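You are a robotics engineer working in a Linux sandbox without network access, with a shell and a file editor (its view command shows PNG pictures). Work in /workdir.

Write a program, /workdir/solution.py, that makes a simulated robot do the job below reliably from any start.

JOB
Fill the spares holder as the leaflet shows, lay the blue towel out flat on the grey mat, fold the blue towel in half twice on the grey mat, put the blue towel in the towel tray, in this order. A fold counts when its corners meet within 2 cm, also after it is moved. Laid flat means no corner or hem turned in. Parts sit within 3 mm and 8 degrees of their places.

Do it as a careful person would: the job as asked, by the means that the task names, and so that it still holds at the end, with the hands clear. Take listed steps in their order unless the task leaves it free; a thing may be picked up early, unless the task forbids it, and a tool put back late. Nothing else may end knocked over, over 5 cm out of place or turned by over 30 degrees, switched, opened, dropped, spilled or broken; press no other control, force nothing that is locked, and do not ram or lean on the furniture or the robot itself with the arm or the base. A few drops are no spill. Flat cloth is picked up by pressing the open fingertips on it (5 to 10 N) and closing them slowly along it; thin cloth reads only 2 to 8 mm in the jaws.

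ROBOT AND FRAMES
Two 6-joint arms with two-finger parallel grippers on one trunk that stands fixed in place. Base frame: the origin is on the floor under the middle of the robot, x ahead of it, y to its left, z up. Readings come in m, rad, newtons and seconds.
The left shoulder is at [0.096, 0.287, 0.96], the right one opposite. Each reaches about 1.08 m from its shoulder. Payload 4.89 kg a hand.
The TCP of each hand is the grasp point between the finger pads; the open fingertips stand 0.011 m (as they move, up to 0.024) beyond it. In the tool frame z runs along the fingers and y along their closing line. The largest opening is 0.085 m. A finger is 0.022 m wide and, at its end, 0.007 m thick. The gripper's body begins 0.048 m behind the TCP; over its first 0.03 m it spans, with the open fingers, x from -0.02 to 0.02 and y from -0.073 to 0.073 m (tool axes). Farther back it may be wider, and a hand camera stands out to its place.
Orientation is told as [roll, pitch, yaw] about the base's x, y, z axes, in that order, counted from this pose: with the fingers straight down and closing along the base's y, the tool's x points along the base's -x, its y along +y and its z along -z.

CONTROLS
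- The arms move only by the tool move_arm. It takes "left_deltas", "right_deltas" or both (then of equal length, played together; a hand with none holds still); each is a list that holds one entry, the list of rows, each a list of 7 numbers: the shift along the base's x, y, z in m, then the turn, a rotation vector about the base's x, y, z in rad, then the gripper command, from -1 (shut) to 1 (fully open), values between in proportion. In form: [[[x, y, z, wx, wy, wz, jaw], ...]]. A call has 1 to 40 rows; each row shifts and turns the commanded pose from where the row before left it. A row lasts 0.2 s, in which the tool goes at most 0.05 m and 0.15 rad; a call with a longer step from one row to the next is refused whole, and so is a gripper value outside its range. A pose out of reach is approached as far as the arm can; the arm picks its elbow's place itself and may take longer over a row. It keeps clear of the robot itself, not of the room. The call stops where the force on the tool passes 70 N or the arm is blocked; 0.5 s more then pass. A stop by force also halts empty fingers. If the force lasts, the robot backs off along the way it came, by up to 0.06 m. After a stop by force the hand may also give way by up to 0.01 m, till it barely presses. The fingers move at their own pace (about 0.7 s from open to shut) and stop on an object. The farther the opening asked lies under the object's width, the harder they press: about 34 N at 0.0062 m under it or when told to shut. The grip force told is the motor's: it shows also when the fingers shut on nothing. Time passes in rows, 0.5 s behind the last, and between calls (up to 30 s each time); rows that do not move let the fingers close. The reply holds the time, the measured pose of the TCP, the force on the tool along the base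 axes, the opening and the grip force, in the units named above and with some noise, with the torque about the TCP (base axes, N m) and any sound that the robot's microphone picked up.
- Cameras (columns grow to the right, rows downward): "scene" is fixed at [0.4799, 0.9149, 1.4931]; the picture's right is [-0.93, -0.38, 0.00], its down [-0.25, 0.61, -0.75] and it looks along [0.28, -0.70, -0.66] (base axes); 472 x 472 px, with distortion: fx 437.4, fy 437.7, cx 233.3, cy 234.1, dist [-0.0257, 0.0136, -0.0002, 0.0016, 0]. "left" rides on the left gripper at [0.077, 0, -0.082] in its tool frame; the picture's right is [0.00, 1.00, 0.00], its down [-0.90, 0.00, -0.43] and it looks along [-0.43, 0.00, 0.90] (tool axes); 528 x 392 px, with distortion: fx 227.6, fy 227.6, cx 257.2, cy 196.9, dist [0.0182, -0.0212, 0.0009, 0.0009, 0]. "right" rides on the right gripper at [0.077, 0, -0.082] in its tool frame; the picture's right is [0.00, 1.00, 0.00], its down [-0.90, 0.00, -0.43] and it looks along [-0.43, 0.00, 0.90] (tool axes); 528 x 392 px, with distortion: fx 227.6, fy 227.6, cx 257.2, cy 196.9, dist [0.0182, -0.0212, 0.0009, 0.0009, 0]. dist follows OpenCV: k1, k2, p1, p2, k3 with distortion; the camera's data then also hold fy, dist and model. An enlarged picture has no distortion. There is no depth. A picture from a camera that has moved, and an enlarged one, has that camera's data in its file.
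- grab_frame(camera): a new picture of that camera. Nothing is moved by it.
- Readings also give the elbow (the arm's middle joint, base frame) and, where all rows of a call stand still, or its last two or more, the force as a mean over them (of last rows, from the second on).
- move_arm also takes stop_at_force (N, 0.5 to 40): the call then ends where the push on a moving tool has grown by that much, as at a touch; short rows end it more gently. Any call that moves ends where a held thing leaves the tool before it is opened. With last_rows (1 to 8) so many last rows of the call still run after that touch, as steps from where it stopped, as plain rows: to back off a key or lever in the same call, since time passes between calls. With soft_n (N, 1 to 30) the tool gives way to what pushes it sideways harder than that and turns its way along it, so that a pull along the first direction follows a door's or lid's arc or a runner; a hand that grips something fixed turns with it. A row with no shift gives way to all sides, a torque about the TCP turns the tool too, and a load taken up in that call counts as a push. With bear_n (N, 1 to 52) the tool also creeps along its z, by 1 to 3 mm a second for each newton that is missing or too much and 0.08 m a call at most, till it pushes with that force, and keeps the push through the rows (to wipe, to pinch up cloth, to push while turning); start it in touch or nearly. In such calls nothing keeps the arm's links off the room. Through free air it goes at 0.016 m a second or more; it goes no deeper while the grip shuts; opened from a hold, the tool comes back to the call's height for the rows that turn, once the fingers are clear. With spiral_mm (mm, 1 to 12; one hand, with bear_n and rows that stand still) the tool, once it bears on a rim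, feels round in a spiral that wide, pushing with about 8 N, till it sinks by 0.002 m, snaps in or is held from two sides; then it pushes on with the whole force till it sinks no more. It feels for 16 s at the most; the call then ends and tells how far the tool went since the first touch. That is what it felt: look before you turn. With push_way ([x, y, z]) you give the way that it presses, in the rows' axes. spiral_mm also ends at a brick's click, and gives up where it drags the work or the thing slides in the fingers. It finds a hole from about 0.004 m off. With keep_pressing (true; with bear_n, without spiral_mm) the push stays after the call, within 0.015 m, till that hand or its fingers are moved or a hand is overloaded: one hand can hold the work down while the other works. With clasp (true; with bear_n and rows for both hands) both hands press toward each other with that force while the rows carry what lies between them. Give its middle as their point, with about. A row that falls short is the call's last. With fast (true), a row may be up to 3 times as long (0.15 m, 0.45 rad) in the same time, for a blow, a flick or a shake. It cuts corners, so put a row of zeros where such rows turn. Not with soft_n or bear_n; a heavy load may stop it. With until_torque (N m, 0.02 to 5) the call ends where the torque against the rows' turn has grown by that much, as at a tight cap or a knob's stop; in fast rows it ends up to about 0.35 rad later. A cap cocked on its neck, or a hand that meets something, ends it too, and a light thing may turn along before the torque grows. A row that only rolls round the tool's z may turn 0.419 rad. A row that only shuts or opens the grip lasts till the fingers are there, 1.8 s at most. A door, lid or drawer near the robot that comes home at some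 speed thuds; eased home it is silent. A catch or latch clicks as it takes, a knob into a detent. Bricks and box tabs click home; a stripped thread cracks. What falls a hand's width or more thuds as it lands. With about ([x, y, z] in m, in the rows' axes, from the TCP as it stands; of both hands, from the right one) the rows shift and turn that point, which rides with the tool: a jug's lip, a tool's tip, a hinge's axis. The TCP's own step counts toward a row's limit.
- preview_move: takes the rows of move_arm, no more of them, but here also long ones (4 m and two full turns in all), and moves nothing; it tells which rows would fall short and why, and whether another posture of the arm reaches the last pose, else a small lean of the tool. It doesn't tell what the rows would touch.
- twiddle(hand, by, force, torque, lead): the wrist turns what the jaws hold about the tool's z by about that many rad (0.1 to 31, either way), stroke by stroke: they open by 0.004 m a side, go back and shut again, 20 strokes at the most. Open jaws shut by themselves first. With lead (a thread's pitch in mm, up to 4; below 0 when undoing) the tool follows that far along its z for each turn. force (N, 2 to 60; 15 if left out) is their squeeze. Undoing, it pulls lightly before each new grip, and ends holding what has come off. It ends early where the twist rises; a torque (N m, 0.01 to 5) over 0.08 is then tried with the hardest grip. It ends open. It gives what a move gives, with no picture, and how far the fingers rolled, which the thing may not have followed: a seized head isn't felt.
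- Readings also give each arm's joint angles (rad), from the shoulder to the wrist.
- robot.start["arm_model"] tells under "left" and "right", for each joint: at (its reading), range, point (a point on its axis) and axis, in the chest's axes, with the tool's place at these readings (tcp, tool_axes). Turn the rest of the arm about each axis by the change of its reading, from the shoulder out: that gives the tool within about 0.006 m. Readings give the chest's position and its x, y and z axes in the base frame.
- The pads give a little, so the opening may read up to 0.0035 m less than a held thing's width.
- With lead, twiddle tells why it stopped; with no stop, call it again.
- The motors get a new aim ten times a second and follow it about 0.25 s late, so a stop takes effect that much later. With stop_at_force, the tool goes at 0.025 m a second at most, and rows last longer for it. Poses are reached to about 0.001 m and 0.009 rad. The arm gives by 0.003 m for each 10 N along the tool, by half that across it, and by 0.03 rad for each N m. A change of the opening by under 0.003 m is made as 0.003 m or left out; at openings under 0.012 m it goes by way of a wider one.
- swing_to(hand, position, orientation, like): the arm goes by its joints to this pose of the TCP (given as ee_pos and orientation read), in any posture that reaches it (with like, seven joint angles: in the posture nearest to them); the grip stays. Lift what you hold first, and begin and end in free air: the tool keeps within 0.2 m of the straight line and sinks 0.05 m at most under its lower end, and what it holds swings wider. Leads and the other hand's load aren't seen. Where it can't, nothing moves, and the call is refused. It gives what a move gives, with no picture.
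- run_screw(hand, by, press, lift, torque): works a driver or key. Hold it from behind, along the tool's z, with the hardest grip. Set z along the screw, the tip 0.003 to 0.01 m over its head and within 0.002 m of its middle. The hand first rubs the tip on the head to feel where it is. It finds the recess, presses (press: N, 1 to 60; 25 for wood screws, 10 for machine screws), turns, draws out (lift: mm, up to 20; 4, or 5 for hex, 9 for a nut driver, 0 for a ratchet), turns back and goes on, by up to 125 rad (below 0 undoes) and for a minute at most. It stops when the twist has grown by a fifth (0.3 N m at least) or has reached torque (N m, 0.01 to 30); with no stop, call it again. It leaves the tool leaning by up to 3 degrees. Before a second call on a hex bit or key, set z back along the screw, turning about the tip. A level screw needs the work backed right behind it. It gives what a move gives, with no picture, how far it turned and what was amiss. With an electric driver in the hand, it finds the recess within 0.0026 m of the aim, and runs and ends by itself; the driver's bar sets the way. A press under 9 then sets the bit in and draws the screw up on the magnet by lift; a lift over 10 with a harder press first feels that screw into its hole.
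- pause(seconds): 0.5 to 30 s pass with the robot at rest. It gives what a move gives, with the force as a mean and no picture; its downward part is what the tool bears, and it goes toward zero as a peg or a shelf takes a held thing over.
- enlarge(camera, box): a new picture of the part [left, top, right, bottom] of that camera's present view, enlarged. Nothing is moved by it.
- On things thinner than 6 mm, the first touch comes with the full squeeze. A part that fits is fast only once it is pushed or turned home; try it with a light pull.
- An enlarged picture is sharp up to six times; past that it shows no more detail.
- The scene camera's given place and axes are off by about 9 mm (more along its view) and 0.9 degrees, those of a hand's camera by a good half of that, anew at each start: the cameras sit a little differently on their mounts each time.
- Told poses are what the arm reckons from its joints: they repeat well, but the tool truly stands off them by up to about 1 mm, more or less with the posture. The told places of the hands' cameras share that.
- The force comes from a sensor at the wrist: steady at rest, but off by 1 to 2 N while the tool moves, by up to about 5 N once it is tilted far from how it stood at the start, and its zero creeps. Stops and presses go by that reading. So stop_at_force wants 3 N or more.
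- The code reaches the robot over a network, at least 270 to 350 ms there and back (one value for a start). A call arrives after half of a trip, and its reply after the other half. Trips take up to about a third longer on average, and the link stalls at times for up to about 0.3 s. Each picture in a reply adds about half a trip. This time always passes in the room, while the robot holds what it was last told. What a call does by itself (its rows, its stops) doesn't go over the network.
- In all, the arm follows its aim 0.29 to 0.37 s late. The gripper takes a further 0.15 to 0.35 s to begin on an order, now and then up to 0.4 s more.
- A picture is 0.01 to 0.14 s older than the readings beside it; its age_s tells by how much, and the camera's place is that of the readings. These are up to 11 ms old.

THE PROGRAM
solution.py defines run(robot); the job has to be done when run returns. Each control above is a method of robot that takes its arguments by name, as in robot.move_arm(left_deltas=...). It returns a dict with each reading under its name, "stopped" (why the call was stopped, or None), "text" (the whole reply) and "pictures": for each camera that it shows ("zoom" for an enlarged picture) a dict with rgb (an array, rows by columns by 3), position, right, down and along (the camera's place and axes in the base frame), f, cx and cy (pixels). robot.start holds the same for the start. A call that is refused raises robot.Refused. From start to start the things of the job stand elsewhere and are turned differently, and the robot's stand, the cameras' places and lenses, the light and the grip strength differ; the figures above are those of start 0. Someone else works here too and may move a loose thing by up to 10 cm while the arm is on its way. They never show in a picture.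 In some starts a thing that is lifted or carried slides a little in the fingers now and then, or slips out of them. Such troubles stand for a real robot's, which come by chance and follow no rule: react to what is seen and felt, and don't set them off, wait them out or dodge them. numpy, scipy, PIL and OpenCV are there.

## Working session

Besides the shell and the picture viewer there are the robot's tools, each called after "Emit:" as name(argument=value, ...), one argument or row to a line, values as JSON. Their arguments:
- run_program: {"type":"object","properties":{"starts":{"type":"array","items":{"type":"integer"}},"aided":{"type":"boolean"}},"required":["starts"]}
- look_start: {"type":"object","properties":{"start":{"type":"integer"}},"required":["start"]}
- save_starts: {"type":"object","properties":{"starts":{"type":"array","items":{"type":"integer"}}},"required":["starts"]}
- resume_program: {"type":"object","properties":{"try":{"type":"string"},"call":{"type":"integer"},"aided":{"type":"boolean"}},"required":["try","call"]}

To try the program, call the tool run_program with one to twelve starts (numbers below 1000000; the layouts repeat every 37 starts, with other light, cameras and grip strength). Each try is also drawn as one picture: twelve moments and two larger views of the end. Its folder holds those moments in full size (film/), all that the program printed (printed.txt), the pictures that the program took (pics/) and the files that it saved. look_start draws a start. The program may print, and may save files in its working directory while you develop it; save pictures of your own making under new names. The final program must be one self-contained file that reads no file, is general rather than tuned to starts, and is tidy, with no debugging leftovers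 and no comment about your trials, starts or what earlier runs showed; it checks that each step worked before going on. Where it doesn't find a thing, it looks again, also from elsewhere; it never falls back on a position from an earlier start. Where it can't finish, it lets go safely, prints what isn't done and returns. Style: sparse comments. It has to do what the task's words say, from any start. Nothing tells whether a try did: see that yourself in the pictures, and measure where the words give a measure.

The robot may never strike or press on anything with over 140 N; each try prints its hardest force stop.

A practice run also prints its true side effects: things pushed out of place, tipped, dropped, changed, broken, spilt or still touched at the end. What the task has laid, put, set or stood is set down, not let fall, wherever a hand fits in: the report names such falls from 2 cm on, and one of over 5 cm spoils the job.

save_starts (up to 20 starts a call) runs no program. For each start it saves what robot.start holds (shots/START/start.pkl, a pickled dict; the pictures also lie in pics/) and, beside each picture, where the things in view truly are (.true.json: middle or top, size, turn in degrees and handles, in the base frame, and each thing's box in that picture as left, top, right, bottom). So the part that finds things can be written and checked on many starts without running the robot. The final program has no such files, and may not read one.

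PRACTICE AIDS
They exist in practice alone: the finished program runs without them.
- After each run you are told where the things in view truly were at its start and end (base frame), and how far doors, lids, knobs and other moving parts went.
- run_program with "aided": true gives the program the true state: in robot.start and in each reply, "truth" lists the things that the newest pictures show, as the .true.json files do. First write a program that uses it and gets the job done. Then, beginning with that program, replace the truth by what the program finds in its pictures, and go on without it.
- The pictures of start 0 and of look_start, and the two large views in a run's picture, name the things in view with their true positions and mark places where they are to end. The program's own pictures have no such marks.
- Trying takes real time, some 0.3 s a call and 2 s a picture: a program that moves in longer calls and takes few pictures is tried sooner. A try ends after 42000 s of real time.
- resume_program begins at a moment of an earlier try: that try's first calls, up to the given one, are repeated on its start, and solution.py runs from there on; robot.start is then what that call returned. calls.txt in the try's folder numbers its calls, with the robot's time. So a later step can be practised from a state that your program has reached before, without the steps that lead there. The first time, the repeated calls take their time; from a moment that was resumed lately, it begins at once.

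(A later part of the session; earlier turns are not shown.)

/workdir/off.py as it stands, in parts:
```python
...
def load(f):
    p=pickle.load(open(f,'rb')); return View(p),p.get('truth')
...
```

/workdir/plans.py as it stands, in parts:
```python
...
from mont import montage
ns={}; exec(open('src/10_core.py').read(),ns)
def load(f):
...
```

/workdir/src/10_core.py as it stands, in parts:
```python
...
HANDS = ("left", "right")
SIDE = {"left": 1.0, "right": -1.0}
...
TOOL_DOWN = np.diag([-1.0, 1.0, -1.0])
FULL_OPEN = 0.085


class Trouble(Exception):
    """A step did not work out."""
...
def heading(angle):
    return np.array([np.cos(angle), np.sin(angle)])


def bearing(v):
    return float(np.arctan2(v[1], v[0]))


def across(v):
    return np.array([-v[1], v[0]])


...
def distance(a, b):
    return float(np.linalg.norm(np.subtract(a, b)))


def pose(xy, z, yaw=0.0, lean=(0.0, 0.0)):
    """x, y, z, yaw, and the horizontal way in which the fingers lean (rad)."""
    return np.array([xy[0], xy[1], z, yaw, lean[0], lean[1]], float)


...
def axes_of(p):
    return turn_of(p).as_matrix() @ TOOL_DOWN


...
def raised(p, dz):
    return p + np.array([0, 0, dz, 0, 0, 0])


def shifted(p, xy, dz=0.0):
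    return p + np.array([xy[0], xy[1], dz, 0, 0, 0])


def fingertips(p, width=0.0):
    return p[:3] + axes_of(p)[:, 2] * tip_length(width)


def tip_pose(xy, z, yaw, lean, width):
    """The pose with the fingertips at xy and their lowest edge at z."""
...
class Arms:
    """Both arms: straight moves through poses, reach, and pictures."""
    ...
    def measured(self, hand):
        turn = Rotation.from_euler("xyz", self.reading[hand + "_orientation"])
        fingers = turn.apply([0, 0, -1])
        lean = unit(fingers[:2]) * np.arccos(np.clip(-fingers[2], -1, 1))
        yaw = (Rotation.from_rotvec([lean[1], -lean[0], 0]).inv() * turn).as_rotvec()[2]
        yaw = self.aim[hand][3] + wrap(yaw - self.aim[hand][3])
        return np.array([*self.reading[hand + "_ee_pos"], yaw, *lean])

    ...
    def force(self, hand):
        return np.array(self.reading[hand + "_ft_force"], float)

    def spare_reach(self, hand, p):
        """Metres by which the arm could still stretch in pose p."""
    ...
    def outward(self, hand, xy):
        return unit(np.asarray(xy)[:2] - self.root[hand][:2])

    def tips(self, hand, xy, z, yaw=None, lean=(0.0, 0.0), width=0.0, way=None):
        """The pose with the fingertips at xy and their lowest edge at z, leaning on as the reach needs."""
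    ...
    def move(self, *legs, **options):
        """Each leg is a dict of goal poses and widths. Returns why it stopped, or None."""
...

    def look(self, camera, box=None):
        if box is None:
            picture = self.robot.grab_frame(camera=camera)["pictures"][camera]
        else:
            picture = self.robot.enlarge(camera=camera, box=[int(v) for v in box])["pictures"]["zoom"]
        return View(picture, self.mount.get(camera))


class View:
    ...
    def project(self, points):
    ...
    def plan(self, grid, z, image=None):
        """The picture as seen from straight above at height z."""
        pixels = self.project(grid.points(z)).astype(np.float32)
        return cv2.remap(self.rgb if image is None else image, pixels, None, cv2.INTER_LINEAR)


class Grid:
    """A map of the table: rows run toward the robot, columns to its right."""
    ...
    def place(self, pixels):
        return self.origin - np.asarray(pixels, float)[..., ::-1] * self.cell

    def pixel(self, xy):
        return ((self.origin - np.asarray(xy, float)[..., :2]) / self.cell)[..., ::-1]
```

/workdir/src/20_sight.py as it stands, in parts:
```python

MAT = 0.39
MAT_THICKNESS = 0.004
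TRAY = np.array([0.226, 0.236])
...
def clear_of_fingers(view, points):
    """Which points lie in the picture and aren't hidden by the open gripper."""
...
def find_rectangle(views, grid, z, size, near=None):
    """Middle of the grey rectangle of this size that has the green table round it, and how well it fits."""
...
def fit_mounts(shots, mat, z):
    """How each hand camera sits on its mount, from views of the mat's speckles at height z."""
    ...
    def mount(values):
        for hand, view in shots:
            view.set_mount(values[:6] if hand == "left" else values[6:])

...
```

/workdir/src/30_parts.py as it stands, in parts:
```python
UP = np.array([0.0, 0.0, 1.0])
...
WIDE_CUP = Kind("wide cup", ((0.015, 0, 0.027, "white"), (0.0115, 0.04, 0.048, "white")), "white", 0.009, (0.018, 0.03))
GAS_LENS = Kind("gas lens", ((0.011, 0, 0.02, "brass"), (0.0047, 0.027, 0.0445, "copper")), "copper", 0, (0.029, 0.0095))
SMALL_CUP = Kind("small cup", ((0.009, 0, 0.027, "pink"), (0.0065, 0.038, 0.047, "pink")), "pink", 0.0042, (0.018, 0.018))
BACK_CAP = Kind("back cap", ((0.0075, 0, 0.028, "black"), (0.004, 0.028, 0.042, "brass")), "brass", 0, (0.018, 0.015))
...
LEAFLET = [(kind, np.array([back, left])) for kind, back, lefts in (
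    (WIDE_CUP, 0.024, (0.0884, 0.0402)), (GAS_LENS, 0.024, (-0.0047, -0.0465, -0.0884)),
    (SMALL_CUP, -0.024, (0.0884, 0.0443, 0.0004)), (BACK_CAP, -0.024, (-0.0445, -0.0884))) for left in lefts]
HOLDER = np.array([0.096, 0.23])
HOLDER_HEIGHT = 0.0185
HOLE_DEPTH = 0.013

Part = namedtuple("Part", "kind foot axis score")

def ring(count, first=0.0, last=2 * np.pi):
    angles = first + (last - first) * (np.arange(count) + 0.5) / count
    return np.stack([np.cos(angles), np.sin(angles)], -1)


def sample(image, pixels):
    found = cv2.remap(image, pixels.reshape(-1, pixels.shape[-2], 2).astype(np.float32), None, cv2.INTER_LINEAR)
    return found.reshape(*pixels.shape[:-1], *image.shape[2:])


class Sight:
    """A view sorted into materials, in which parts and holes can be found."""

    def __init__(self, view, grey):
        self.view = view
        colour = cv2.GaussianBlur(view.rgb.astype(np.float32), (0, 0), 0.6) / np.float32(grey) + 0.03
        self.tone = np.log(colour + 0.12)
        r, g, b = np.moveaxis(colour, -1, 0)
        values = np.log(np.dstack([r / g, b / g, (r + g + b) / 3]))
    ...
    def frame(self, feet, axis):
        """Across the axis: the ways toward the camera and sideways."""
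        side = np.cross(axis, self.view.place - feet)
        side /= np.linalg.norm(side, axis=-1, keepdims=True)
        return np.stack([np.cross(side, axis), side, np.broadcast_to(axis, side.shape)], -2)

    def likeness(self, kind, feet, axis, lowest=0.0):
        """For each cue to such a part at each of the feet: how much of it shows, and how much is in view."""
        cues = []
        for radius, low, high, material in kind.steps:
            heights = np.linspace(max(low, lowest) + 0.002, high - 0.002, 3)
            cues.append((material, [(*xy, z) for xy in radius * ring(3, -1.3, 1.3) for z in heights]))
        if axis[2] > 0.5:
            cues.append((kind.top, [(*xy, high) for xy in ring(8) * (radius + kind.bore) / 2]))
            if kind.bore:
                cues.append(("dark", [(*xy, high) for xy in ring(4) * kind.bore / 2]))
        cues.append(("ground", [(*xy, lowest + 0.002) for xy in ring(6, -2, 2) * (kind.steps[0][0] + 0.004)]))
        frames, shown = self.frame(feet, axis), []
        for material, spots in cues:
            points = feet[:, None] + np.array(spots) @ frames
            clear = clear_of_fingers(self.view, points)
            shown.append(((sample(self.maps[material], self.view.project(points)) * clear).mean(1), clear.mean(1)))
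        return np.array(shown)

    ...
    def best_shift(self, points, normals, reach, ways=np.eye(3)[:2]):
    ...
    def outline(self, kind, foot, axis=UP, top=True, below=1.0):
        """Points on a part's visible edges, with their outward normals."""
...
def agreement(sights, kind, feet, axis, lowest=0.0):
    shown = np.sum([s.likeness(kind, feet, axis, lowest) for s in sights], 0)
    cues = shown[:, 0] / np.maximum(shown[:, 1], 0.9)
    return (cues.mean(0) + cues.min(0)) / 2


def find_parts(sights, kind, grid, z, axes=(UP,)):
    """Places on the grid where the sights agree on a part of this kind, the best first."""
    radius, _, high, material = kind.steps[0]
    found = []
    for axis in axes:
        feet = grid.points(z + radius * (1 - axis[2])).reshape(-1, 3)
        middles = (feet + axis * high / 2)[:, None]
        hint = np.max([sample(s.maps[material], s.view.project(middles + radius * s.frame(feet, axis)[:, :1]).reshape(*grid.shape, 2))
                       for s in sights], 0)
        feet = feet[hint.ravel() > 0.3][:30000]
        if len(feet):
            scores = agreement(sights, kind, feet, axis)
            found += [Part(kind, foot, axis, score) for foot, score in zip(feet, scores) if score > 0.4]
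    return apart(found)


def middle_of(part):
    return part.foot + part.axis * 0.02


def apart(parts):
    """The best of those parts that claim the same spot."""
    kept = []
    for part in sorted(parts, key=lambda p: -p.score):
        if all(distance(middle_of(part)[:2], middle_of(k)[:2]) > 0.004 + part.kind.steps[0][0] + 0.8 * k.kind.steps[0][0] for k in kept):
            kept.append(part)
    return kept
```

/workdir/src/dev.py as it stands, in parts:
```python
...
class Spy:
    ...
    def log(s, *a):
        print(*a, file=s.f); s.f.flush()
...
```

```bash
cd /workdir && python3 - <<'E'
s=open('src/30_parts.py').read()
s=s.replace('''        cues.append(("ground", [(*xy, lowest + 0.002) for xy in ring(6, -2, 2) * (kind.steps[0][0] + 0.004)]))
        frames, shown = self.frame(feet, axis), []
''','''            cues.append(("ground", [(*xy, lowest + 0.002) for xy in ring(6, -2, 2) * (kind.steps[0][0] + 0.004)]))
        else:
            cues += [("ground", [(0, side * (radius + 0.003), z) for side in (1, -1) for z in np.linspace(low + 0.003, high, 3)])
                     for radius, low, high, _ in kind.steps]
        frames, shown = self.frame(feet, axis), []
        side_on = np.clip(2.5 * np.linalg.norm(np.cross(axis, self.view.place - feet), axis=1) / np.linalg.norm(self.view.place - feet, axis=1), 0, 1)
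''').replace("clear = clear_of_fingers(self.view, points)\n            shown","clear = clear_of_fingers(self.view, points) * side_on[:, None] ** 2\n            shown")
s=s.replace("np.maximum(shown[:, 1], 0.9)","np.maximum(shown[:, 1], 0.6)")
a=s.index('def find_parts'); b=s.index('def middle_of')
s=s[:a]+'''def find_parts(sights, kind, ground, axes=(UP,)):
    """Those points of the ground at which the sights agree on a part of this kind, the best first."""
    radius, _, high, material = kind.steps[0]
    found = []
    for axis in axes:
        feet = ground + UP * radius * (1 - axis[2])
        fronts = [feet + axis * high / 2 + radius * s.frame(feet, axis)[:, 0] for s in sights]
        feet = feet[np.max([sample(s.maps[material], s.view.project(p)) for s, p in zip(sights, fronts)], 0) > 0.3]
        if len(feet):
            scores = agreement(sights, kind, feet, axis)
            found += [Part(kind, foot, axis, score) for foot, score in zip(feet, scores) if score > 0.4]
    return apart(found)


'''+s[b:]
a=s.index('def sample('); b=s.index('class Sight')
s=s[:a]+'''def sample(image, pixels):
    flat = pixels.reshape(-1, 2).astype(np.float32)
    sheet = np.resize(flat, (len(flat) // 1024 + 1, 1024, 2))
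    found = cv2.remap(image, sheet, None, cv2.INTER_LINEAR).reshape(-1, *image.shape[2:])
    return found[:len(flat)].reshape(*pixels.shape[:-1], *image.shape[2:])


'''+s[b:]
s=s.replace("Part = namedtuple","KINDS = (WIDE_CUP, GAS_LENS, SMALL_CUP, BACK_CAP)\nPart = namedtuple")
s+='''

def gap_to_box(points, middle, way, half):
    """Distances of points from a rectangle whose first side runs along way."""
    local = (np.atleast_2d(points)[:, :2] - middle[:2]) @ np.array([way, across(way)]).T
    return np.linalg.norm(np.maximum(abs(local) - half, 0), axis=1)


class HolderWork:
    """Fills the spares holder with the left hand."""

    hand = "left"

    def __init__(self, arms, bench):
        self.arms, self.bench = arms, bench
        self.top = bench.table_z + HOLDER_HEIGHT
        self.grid = Grid(bench.mat + [-0.01, 0.3], np.array([0.25, 0.36]), 0.002)
        self.middle = self.turn = None
        self.parts, self.filled = [], {}

    def note(self, *a):
        pass

    def hole(self, index):
        back, left = LEAFLET[index][1]
        return np.array([*(self.middle + back * heading(self.turn) + left * across(heading(self.turn))), self.top])

    def sight(self, point=None, half=110):
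        """An enlarged picture round the point, or of all that the fingers leave free."""
        u, v = (262, 135) if point is None else self.arms.pixel(self.hand, point)
        half = 180 if point is None else half
        left, top = np.clip(u - half, 0, 527 - 2 * half), np.clip(v - 0.75 * half, 0, 391 - 1.5 * half)
        return Sight(self.arms.look(self.hand, [left, top, left + 2 * half, top + 1.5 * half]), self.bench.grey[self.hand])

    def locate_holder(self, sights):
        wood = np.max([s.view.plan(self.grid, self.top, s.maps["wood"]) for s in sights], 0)
        wood = np.min([np.where(clear_of_fingers(s.view, self.grid.points(self.top)), s.view.plan(self.grid, self.top, 1 - s.maps["table"] - s.maps["mat"]), 1)
                       for s in sights] + [wood], 0)
        fill = ndimage.uniform_filter(wood, np.round(HOLDER / self.grid.cell).astype(int) | 1, mode="constant")
        best = np.unravel_index(np.argmax(fill), fill.shape)
        if fill[best] < 0.5:
            raise Trouble("the holder was not found")
        self.middle = self.grid.place(best[::-1])
        fits = []
        for self.turn in np.radians(np.arange(-3, 3.1, 0.5)):
            fits.append((*sights[0].best_shift(*self.rims(), 0.006), self.turn))
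        shift, _, self.turn = max(fits, key=lambda fit: fit[1])
        self.middle = self.middle + shift[:2]

    def rims(self, near=None):
        """The rims of the empty holes, with their normals."""
        ways = np.c_[ring(24), np.zeros(24)]
        empty = [k for k in range(len(LEAFLET)) if k not in self.filled and (near is None or distance(self.hole(k), near) < 0.07)]
        points = [self.hole(k) + ways * (LEAFLET[k][0].steps[0][0] + 0.0003) for k in empty]
        return np.concatenate(points), np.tile(ways, (len(empty), 1))

    def ground(self, sights):
        """The points of the table and the mat on which a part could stand."""
        green = np.max([s.view.plan(self.grid, self.bench.table_z, s.maps["table"]) for s in sights], 0)
        green = cv2.morphologyEx((green > 0.6).astype(np.uint8), cv2.MORPH_OPEN, np.ones((5, 5)))
        hull = cv2.fillConvexPoly(np.zeros_like(green), cv2.convexHull(cv2.findNonZero(green)), 1)
        points = self.grid.points(0)[ndimage.binary_erosion(hull, iterations=3)]
        points[:, 2] = self.bench.floor(points)
        return points[gap_to_box(points, self.middle, heading(self.turn), HOLDER / 2) > 0.004]

    def survey(self):
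        """Look at the holder and the parts from three sides."""
        arms, sights = self.arms, []
        for offset, yaw in (((-0.14, 0.38), 0.0), ((-0.04, 0.2), 1.3), ((-0.07, 0.48), -1.1)):
            arms.move({self.hand: pose(self.bench.mat + offset, self.bench.table_z + 0.26, yaw, heading(yaw) * 0.15), self.hand + "_width": FULL_OPEN})
            sights.append(self.sight())
        if self.middle is None:
            self.locate_holder(sights)
            self.spots = self.ground(sights)
        self.parts = apart([p for kind in KINDS for p in find_parts(sights, kind, self.spots)])
        self.note("parts", self.parts)
        return sights

    def room(self, xy, yaw, width, others, holder):
        """The least gap between the open fingers and the things round them."""
        gaps = [0.012]
        for side in (1, -1):
            finger, half = xy + side * across(heading(yaw)) * (width / 2 + 0.0055), np.array([0.011, 0.0055])
            gaps += [gap_to_box(p.foot + p.axis * along, finger, heading(yaw), half)[0] - p.kind.steps[0][0] for p in others for along in (0, 0.04)]
            if holder:
                corners = finger + (np.array([[1, 1], [1, -1], [-1, 1], [-1, -1], [0, 0]]) * half) @ np.array([heading(yaw), across(heading(yaw))])
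                gaps.append(gap_to_box(corners, self.middle, heading(self.turn), HOLDER / 2).min() * 2 - 0.002)
        return min(gaps)

    def best_yaw(self, foot, kind, lean, width, others, holder):
        """The yaw with the most room at which the hand, leaning so, reaches down to the foot; and its merit."""
        radial, options = bearing(self.arms.outward(self.hand, foot)), [(-1.0, 0.0)]
        for turn in np.radians(np.arange(-90, 91, 10)):
            p = self.at(foot, kind, radial + turn, lean)
            if min(self.arms.spare_reach(self.hand, raised(p, dz)) for dz in (0, 0.07)) > 0.012:
                options.append((self.room(foot[:2], radial + turn, width, others, holder) - 0.003 * abs(turn), radial + turn))
        return max(options)

    def at(self, foot, kind, yaw, lean):
        """The pose that holds a part of this kind whose foot is there."""
        p = tip_pose(foot[:2], foot[2] + kind.grip[0], yaw, heading(yaw) * lean, kind.grip[1])
        return shifted(p, heading(yaw) * 0.01 * np.sin(lean))

    def plan_grip(self, part, index):
        """Merit, lean, and the yaws for picking the part and for setting it into its hole."""
        others = [p for p in self.parts if p is not part]
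        plans = []
        for lean in (0.0, 0.12, 0.25, 0.4):
            pick = self.best_yaw(part.foot, part.kind, lean, part.kind.steps[0][0] * 2 + 0.007, others, True)
            put = self.best_yaw(self.hole(index) - UP * HOLE_DEPTH, part.kind, lean, part.kind.grip[1] + 0.006, others + list(self.filled.values()), False)
            plans.append((min(pick[0], put[0]) + 0.1 * (pick[0] + put[0]) - 0.02 * lean, lean, pick[1], put[1]))
        return max(plans)

    def pick(self, part, index):
        arms, hand, kind = self.arms, self.hand, part.kind
        merit, lean, yaw, put_yaw = self.plan_grip(part, index)
        if merit < -0.5:
            raise Trouble(f"a {kind.name} is out of reach")
        hover = raised(self.at(part.foot, kind, yaw, lean), 0.08 - kind.grip[0])
        arms.move({hand: np.r_[arms.aim[hand][:2], max(hover[2], arms.aim[hand][2]), arms.aim[hand][3:]]}, {hand: hover, hand + "_width": 0.06})
        sight = self.sight(middle_of(part))
        near = self.spots[np.linalg.norm(self.spots - part.foot, axis=1) < 0.065]
        seen = apart([p for k in KINDS for p in find_parts([sight], k, near)])
        again = [p for p in seen if p.kind is kind and distance(p.foot, part.foot) < 0.008]
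        if not again:
            raise Trouble(f"the {kind.name} is no longer where it stood")
        foot = again[0].foot + sight.best_shift(*sight.outline(kind, again[0].foot), 0.004)[0]
        self.parts = [p for p in apart(self.parts + seen) if distance(p.foot, foot) > 0.012]
        width = kind.steps[0][0] * 2 + 0.007
        if self.room(foot[:2], yaw, width, self.parts, True) < min(merit, 0.002):
            yaw = self.best_yaw(foot, kind, lean, width, self.parts, True)[1]
        self.note("pick", kind.name, foot, again[0].score, merit, lean, yaw, put_yaw)
        grip = self.at(foot, kind, yaw, lean)
        arms.move({hand: raised(grip, 0.08 - kind.grip[0]), hand + "_width": width, "rows": 2}, {hand: raised(grip, 0.056 - kind.grip[0])})
        if arms.move({hand: grip, "step": 0.005}, stop_at_force=5):
            raise Trouble(f"the fingers met something beside the {kind.name}")
        arms.move({hand + "_width": 0.0})
        self.note("held", arms.width(hand), kind.grip[1])
        if abs(arms.width(hand) - kind.grip[1]) > 0.005:
            raise Trouble(f"the {kind.name} is not in the fingers")
        return lean, put_yaw

    def insert(self, kind, index, lean, yaw):
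        arms, hand = self.arms, self.hand
        foot = np.array([*self.hole(index)[:2], self.bench.table_z + 0.066])
        over = self.at(foot, kind, yaw, lean)
        stopped = arms.move({hand: np.r_[arms.aim[hand][:2], over[2], arms.aim[hand][3:]], "step": 0.025}, {hand: over, "step": 0.035})
        if stopped or abs(arms.width(hand) - kind.grip[1]) > 0.005:
            raise Trouble(f"the {kind.name} slipped from the fingers")
        sight = self.sight(foot - UP * 0.012, 80)
        shift, strength = sight.best_shift(*self.rims(self.hole(index)), 0.002)
        slide, seen = sight.best_shift(*sight.outline(kind, foot, top=False, below=0.012), 0.008, UP[None])
        self.note("hole", shift * 1000, strength, "slide", slide[2] * 1000, seen, arms.width(hand))
        rim = self.at(self.hole(index) + shift, kind, yaw, lean)
        arms.move({hand: shifted(over, shift)}, {hand: raised(rim, 0.003 - min(slide[2], 0)), "step": 0.02})
        arms.move({hand: arms.aim[hand], "rows": 8}, bear_n=8, spiral_mm=3, push_way=[0, 0, -1])
        self.note("sunk", (rim[:3] - arms.aim[hand][:3]) * 1000)
        if rim[2] - arms.aim[hand][2] < 0.006:
            raise Trouble(f"the {kind.name} did not go into its hole")
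        self.release(kind)
        self.filled[index] = Part(kind, self.hole(index) - UP * HOLE_DEPTH, UP, 1.0)

    def release(self, kind):
        arms, hand = self.arms, self.hand
        arms.move({hand + "_width": max(kind.grip[1] + 0.006, 0.016)},
                  {hand: np.r_[arms.aim[hand][:2], self.bench.table_z + 0.105, arms.aim[hand][3:]], "step": 0.02})

    def fill(self):
        self.survey()
        for index, (kind, _) in enumerate(LEAFLET):
            for _ in range(3):
                try:
                    choices = [p for p in self.parts if p.kind is kind]
                    if not choices:
                        raise Trouble(f"no {kind.name} was found")
                    part = max(choices, key=lambda p: min(p.score, 0.55) + self.plan_grip(p, index)[0])
                    self.insert(kind, index, *self.pick(part, index))
                    break
                except Trouble as trouble:
                    print("holder:", trouble)
                    self.note("trouble", str(trouble))
                    self.release(kind)
                    self.survey()
        self.survey()
'''
open('src/30_parts.py','w').write(s)

c=open('src/10_core.py').read()
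c=c.replace('''    def look(self, camera, box=None):''','''    def pixel(self, hand, point):
        """Roughly where this hand's camera shows a point."""
        p = self.measured(hand)
        local = CAMERA_AXES @ (axes_of(p).T @ (point - p[:3]) - CAMERA_PLACE)
        return local[:2] / local[2] * 228 + [262, 196]

    def look(self, camera, box=None):''').replace('FULL_OPEN = 0.085\n','''FULL_OPEN = 0.085
CAMERA_PLACE = np.array([0.077, 0, -0.082])
CAMERA_AXES = np.array([[0, 1, 0], [-0.903, 0, -0.43], [-0.43, 0, 0.903]])
''')
open('src/10_core.py','w').write(c)
g=open('src/20_sight.py').read()
g+='''

class Bench:
    """The table and the mat; finding them also sets up the hand cameras."""

    def __init__(self, arms):
        self.arms = arms
        self.set_height(USUAL_TABLE_HEIGHT)
        self.find_mat()
        self.feel_height()
        self.set_up_cameras()

    def set_height(self, table_z):
        self.table_z, self.mat_z = table_z, table_z + MAT_THICKNESS

    def floor(self, xy):
        return np.where(np.abs(xy[..., :2] - self.mat).max(-1) < MAT / 2, self.mat_z, self.table_z)

    def aside(self, hand):
        return pose([0.58, self.mat[1] + SIDE[hand] * 0.36], self.table_z + 0.3)

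    def find_mat(self):
        arms = self.arms
        for x, y, lean in ((0.66, 0.2, 0.15), (0.6, 0.3, 0.25), (0.74, 0.15, 0.1)):
            arms.move({**{h: pose((x, SIDE[h] * y), self.table_z + 0.34, 0, (lean, 0)) for h in HANDS}, **{h + "_width": FULL_OPEN for h in HANDS}})
            self.first_shots = [(h, arms.look(h)) for h in HANDS]
            self.mat, score = self.mat_in(self.first_shots)
            if score > 0.45:
                return
        raise Trouble("the grey mat was not found")

    def mat_in(self, shots):
        return find_rectangle([view for _, view in shots], Grid((0.85, 0), np.array([0.45, 0.55]), 0.002), self.mat_z, np.array([MAT, MAT]))

    def feel_height(self):
        arms = self.arms
        spots = {h: arms.tips(h, self.mat + [-0.1, SIDE[h] * 0.11], self.mat_z + 0.012, 0) for h in HANDS}
        arms.move({**{h: raised(p, 0.1) for h, p in spots.items()}, **{h + "_width": 0.0 for h in HANDS}}, {**spots, "step": 0.03})
        arms.move({**spots, "rows": 12}, bear_n=4)
        heights = [fingertips(arms.measured(h))[2] for h in HANDS if arms.force(h)[2] > 2]
        print('touch', heights, [arms.force(h) for h in HANDS])
        arms.move({h: raised(p, 0.1) for h, p in spots.items()})

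    def set_up_cameras(self):
        arms, shots = self.arms, list(self.first_shots)
        for yaw, height, lean, x in ((1.4, 0.21, 0.0, -0.08), (0.0, 0.14, 0.4, -0.02), (-1.4, 0.21, 0.0, -0.08), (-2.8, 0.16, 0.0, -0.04)):
            leg = {h: pose(self.mat + [x, SIDE[h] * 0.19], self.table_z + height, SIDE[h] * yaw, (lean, 0)) for h in HANDS}
            arms.move({**leg, **{h + "_width": FULL_OPEN for h in HANDS}})
            shots += [(h, arms.look(h)) for h in HANDS]
        arms.mount = fit_mounts(shots, self.mat, self.mat_z)[0]
        self.mat = self.mat_in(self.first_shots)[0]
        grid = Grid(self.mat, MAT / 2 - 0.02, 0.004)
        self.grey = {h: np.median(view.plan(grid, self.mat_z)[clear_of_fingers(view, grid.points(self.mat_z))], 0) for h, view in self.first_shots}
        arms.move({h: self.aside(h) for h in HANDS})
'''
g=g.replace('MAT = 0.39\n','USUAL_TABLE_HEIGHT = 0.74\nMAT = 0.39\n')
open('src/20_sight.py','w').write(g)
d=open('src/dev.py').read()
d+='''
NAMES = {'wide torch cup': 'wide cup', 'gas lens': 'gas lens', 'small torch cup': 'small cup', 'torch back cap': 'back cap'}
def parts_note(self, kind, *a):
    r = self.arms.robot; T = [t for t in r.truth if t['name'] in NAMES]
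    def err(name, xy):
        d = [np.array(t['centre'][:2]) - xy[:2] for t in T if NAMES[t['name']] == name]
        return np.round(min(d, key=np.linalg.norm) * 1000, 1).tolist() if d else None
    if kind == 'parts':
        r.log('# parts', r.n, [(p.kind.name[0], round(float(p.score), 2), 'up' if p.axis[2] > .5 else 'LYING', (lambda e: e if e is None or np.hypot(*e) > 4 else '')(err(p.kind.name, middle_of(p)))) for p in a[0]], np.round(self.middle - self.bench.mat, 4), np.round(self.turn, 4))
    else:
        r.log('#', kind, r.n, *[np.round(v, 4 if abs(np.max(v)) < 1 else 2) if isinstance(v, (float, np.floating, np.ndarray)) else v for v in a], *(['err', err(a[0], a[1])] if kind == 'pick' else []))
HolderWork.note = parts_note
'''
open('src/dev.py','w').write(d)
E
cat > build.sh <<'E'
#!/bin/bash
cat src/[1-8]0_*.py src/dev.py "$@" > solution.py; python3 -c "import solution"; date
E
cat > exp/e14.py <<'E'
def run(robot):
    robot = Spy(robot); A = Arms(robot); B = Bench(A)
    robot.log('# mounts', {h: np.round(m, 5).tolist() for h, m in A.mount.items()}, 'grey', {h: g.tolist() for h, g in B.grey.items()}, 'mat', B.mat.tolist())
    HolderWork(A, B).fill()
E
cat > mock.py <<'E'
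"""Kinematic stand-in for the robot with replayed pictures: catches coding errors only."""
import pickle,glob,numpy as np,sys,os
from scipy.spatial.transform import Rotation
class Mock:
    class Refused(Exception): pass
    def __init__(s,start,pics):
        s.start=pickle.load(open(f'/workdir/shots/{start}/start.pkl','rb')); s.r={k:v for k,v in s.start.items() if k!='pictures'}; s.pics=pics; s.hold=None
    def reply(s,**k): return dict(s.r,stopped=None,text='',pictures={},**k)
    def move_arm(s,**kw):
        for h in('left','right'):
            if h+'_deltas' in kw:
                rows=np.array(kw[h+'_deltas'][0]); assert 1<=len(rows)<=40 and np.linalg.norm(rows[:,:3],axis=1).max()<=0.05 and np.linalg.norm(rows[:,3:6],axis=1).max()<=0.15,rows
                R=Rotation.from_euler('xyz',s.r[h+'_orientation'])
                for r in rows: R=Rotation.from_rotvec(r[3:6])*R
                s.r[h+'_orientation']=R.as_euler('xyz').tolist(); s.r[h+'_ee_pos']=(s.r[h+'_ee_pos']+rows[:,:3].sum(0)-[0,0,0.016*('spiral_mm' in kw)]).tolist()
                s.r[h+'_gripper_width']=max((rows[-1,6]+1)/2*0.085,s.hold() if s.hold else 0.002)
        s.r['t']+=1
        return s.reply()
    def pause(s,**k): return s.reply()
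    def grab_frame(s,camera,box=None):
        r=s.reply(); p=s.pics(s,camera,box); r['pictures']={camera if box is None else 'zoom':p}; r['truth']=p.get('truth'); return r
    def enlarge(s,camera,box):
        assert 0<=box[0]<box[2]<=528 and 0<=box[1]<box[3]<=392,box
        return s.grab_frame(camera,box)
E
./build.sh exp/e14.py && mkdir -p /tmp/m && cd /tmp/m && python3 - <<'E'
import sys; sys.path.insert(0,'/workdir')
from mock import *
import solution as S
fs=sorted(glob.glob('/workdir/runs/017_start1/p0[01]*.pkl'))[:10]+[glob.glob(f'/workdir/runs/017_start1/p{n:03d}*.pkl')[0] for n in (18,5,11)]
def pics(m,cam,box): return pickle.load(open(fs.pop(0) if fs else '/workdir/runs/017_start1/p018_left_zoom.pkl','rb'))
m=Mock(1,pics)
m.hold=lambda: (lambda f:[f.f_locals['kind'].grip[1]] if f else [0])(next((fr for fr in __import__('inspect').stack() if 'kind' in fr.frame.f_locals and fr.function in('pick','insert')),None) and next(fr.frame for fr in __import__('inspect').stack() if fr.function in('pick','insert')))[0]
S.run(m)
E
grep '^#' /tmp/m/log.txt | cut -c1-260 | head -24
```

```text
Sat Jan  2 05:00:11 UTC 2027
touch [] [array([0., 0., 0.]), array([0., 0., 0.])]
holder: the wide cup did not go into its hole
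holder: the wide cup did not go into its hole
holder: the wide cup did not go into its hole
holder: the wide cup did not go into its hole
holder: the wide cup did not go into its hole
holder: the wide cup did not go into its hole
holder: the gas lens is no longer where it stood
holder: the gas lens did not go into its hole
holder: the gas lens did not go into its hole
holder: the back cap is no longer where it stood
# mounts {'left': [-0.00018, -0.00213, -0.00322, 0.00554, 0.00562, 0.01233], 'right': [-0.00239, 0.00074, -0.00546, -0.00563, 0.00119, -0.00231]} grey {'left': [145.0, 144.0, 142.0], 'right': [155.0, 155.0, 153.0]} mat [0.8700000000000001, 0.10000000000000003]
# parts 25 [('s', 0.85, 'up', ''), ('s', 0.85, 'up', ''), ('s', 0.83, 'up', ''), ('w', 0.82, 'up', ''), ('w', 0.79, 'up', ''), ('w', 0.62, 'up', [-226.0, 0.0]), ('b', 0.61, 'up', ''), ('g', 0.6, 'up', ''), ('g', 0.55, 'up', ''), ('w', 0.55, 'up', [-234.0, -38.
# pick 27 wide cup [0.7225 0.394  0.74  ] 0.7692 0.0144 0.0 -0.0392 0.1162 err [-0.5, -1.0]
# held 30 0.03 0.03
# hole 32 [0.2 0.2 0. ] 0.8041 slide -8.5 0.0803 0.03
# sunk 34 [0.  0.  4.5]
# trouble 34 the wide cup did not go into its hole
# parts 41 [('s', 0.95, 'up', ''), ('s', 0.92, 'up', ''), ('s', 0.9, 'up', ''), ('w', 0.83, 'up', ''), ('w', 0.82, 'up', ''), ('b', 0.82, 'up', ''), ('g', 0.78, 'up', ''), ('b', 0.76, 'up', ''), ('g', 0.7, 'up', ''), ('w', 0.62, 'up', [-226.0, 0.0]), ('g', 0.6
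# pick 43 wide cup [0.853  0.4005 0.74  ] 0.8296 0.0144 0.0 -0.0227 0.1162 err [-1.0, -0.5]
# held 46 0.03 0.03
# hole 48 [0.2 0.2 0. ] 0.8041 slide -8.5 0.0803 0.03
# sunk 50 [0.  0.  4.5]
# trouble 50 the wide cup did not go into its hole
# parts 57 [('s', 0.95, 'up', ''), ('s', 0.92, 'up', ''), ('s', 0.9, 'up', ''), ('w', 0.83, 'up', ''), ('w', 0.82, 'up', ''), ('b', 0.82, 'up', ''), ('g', 0.78, 'up', ''), ('b', 0.76, 'up', ''), ('g', 0.7, 'up', ''), ('w', 0.62, 'up', [-226.0, 0.0]), ('g', 0.6
# pick 59 wide cup [0.853  0.4005 0.74  ] 0.8296 0.0144 0.0 -0.0227 0.1162 err [-1.0, -0.5]
# held 62 0.03 0.03
# hole 64 [0.2 0.2 0. ] 0.8041 slide -8.5 0.0803 0.03
# sunk 66 [0.  0.  4.5]
# trouble 66 the wide cup did not go into its hole
# parts 73 [('s', 0.95, 'up', ''), ('s', 0.92, 'up', ''), ('s', 0.9, 'up', ''), ('w', 0.83, 'up', ''), ('w', 0.82, 'up', ''), ('b', 0.82, 'up', ''), ('g', 0.78, 'up', ''), ('b', 0.76, 'up', ''), ('g', 0.7, 'up', ''), ('w', 0.62, 'up', [-226.0, 0.0]), ('g', 0.6
# pick 75 wide cup [0.853  0.4005 0.74  ] 0.8296 0.0144 0.0 -0.0227 0.0623 err [-1.0, -0.5]
# held 78 0.03 0.03
# hole 80 [0.1 0.2 0. ] 0.8068 slide -8.5 0.0826 0.03
# sunk 82 [0.  0.  4.5]
```

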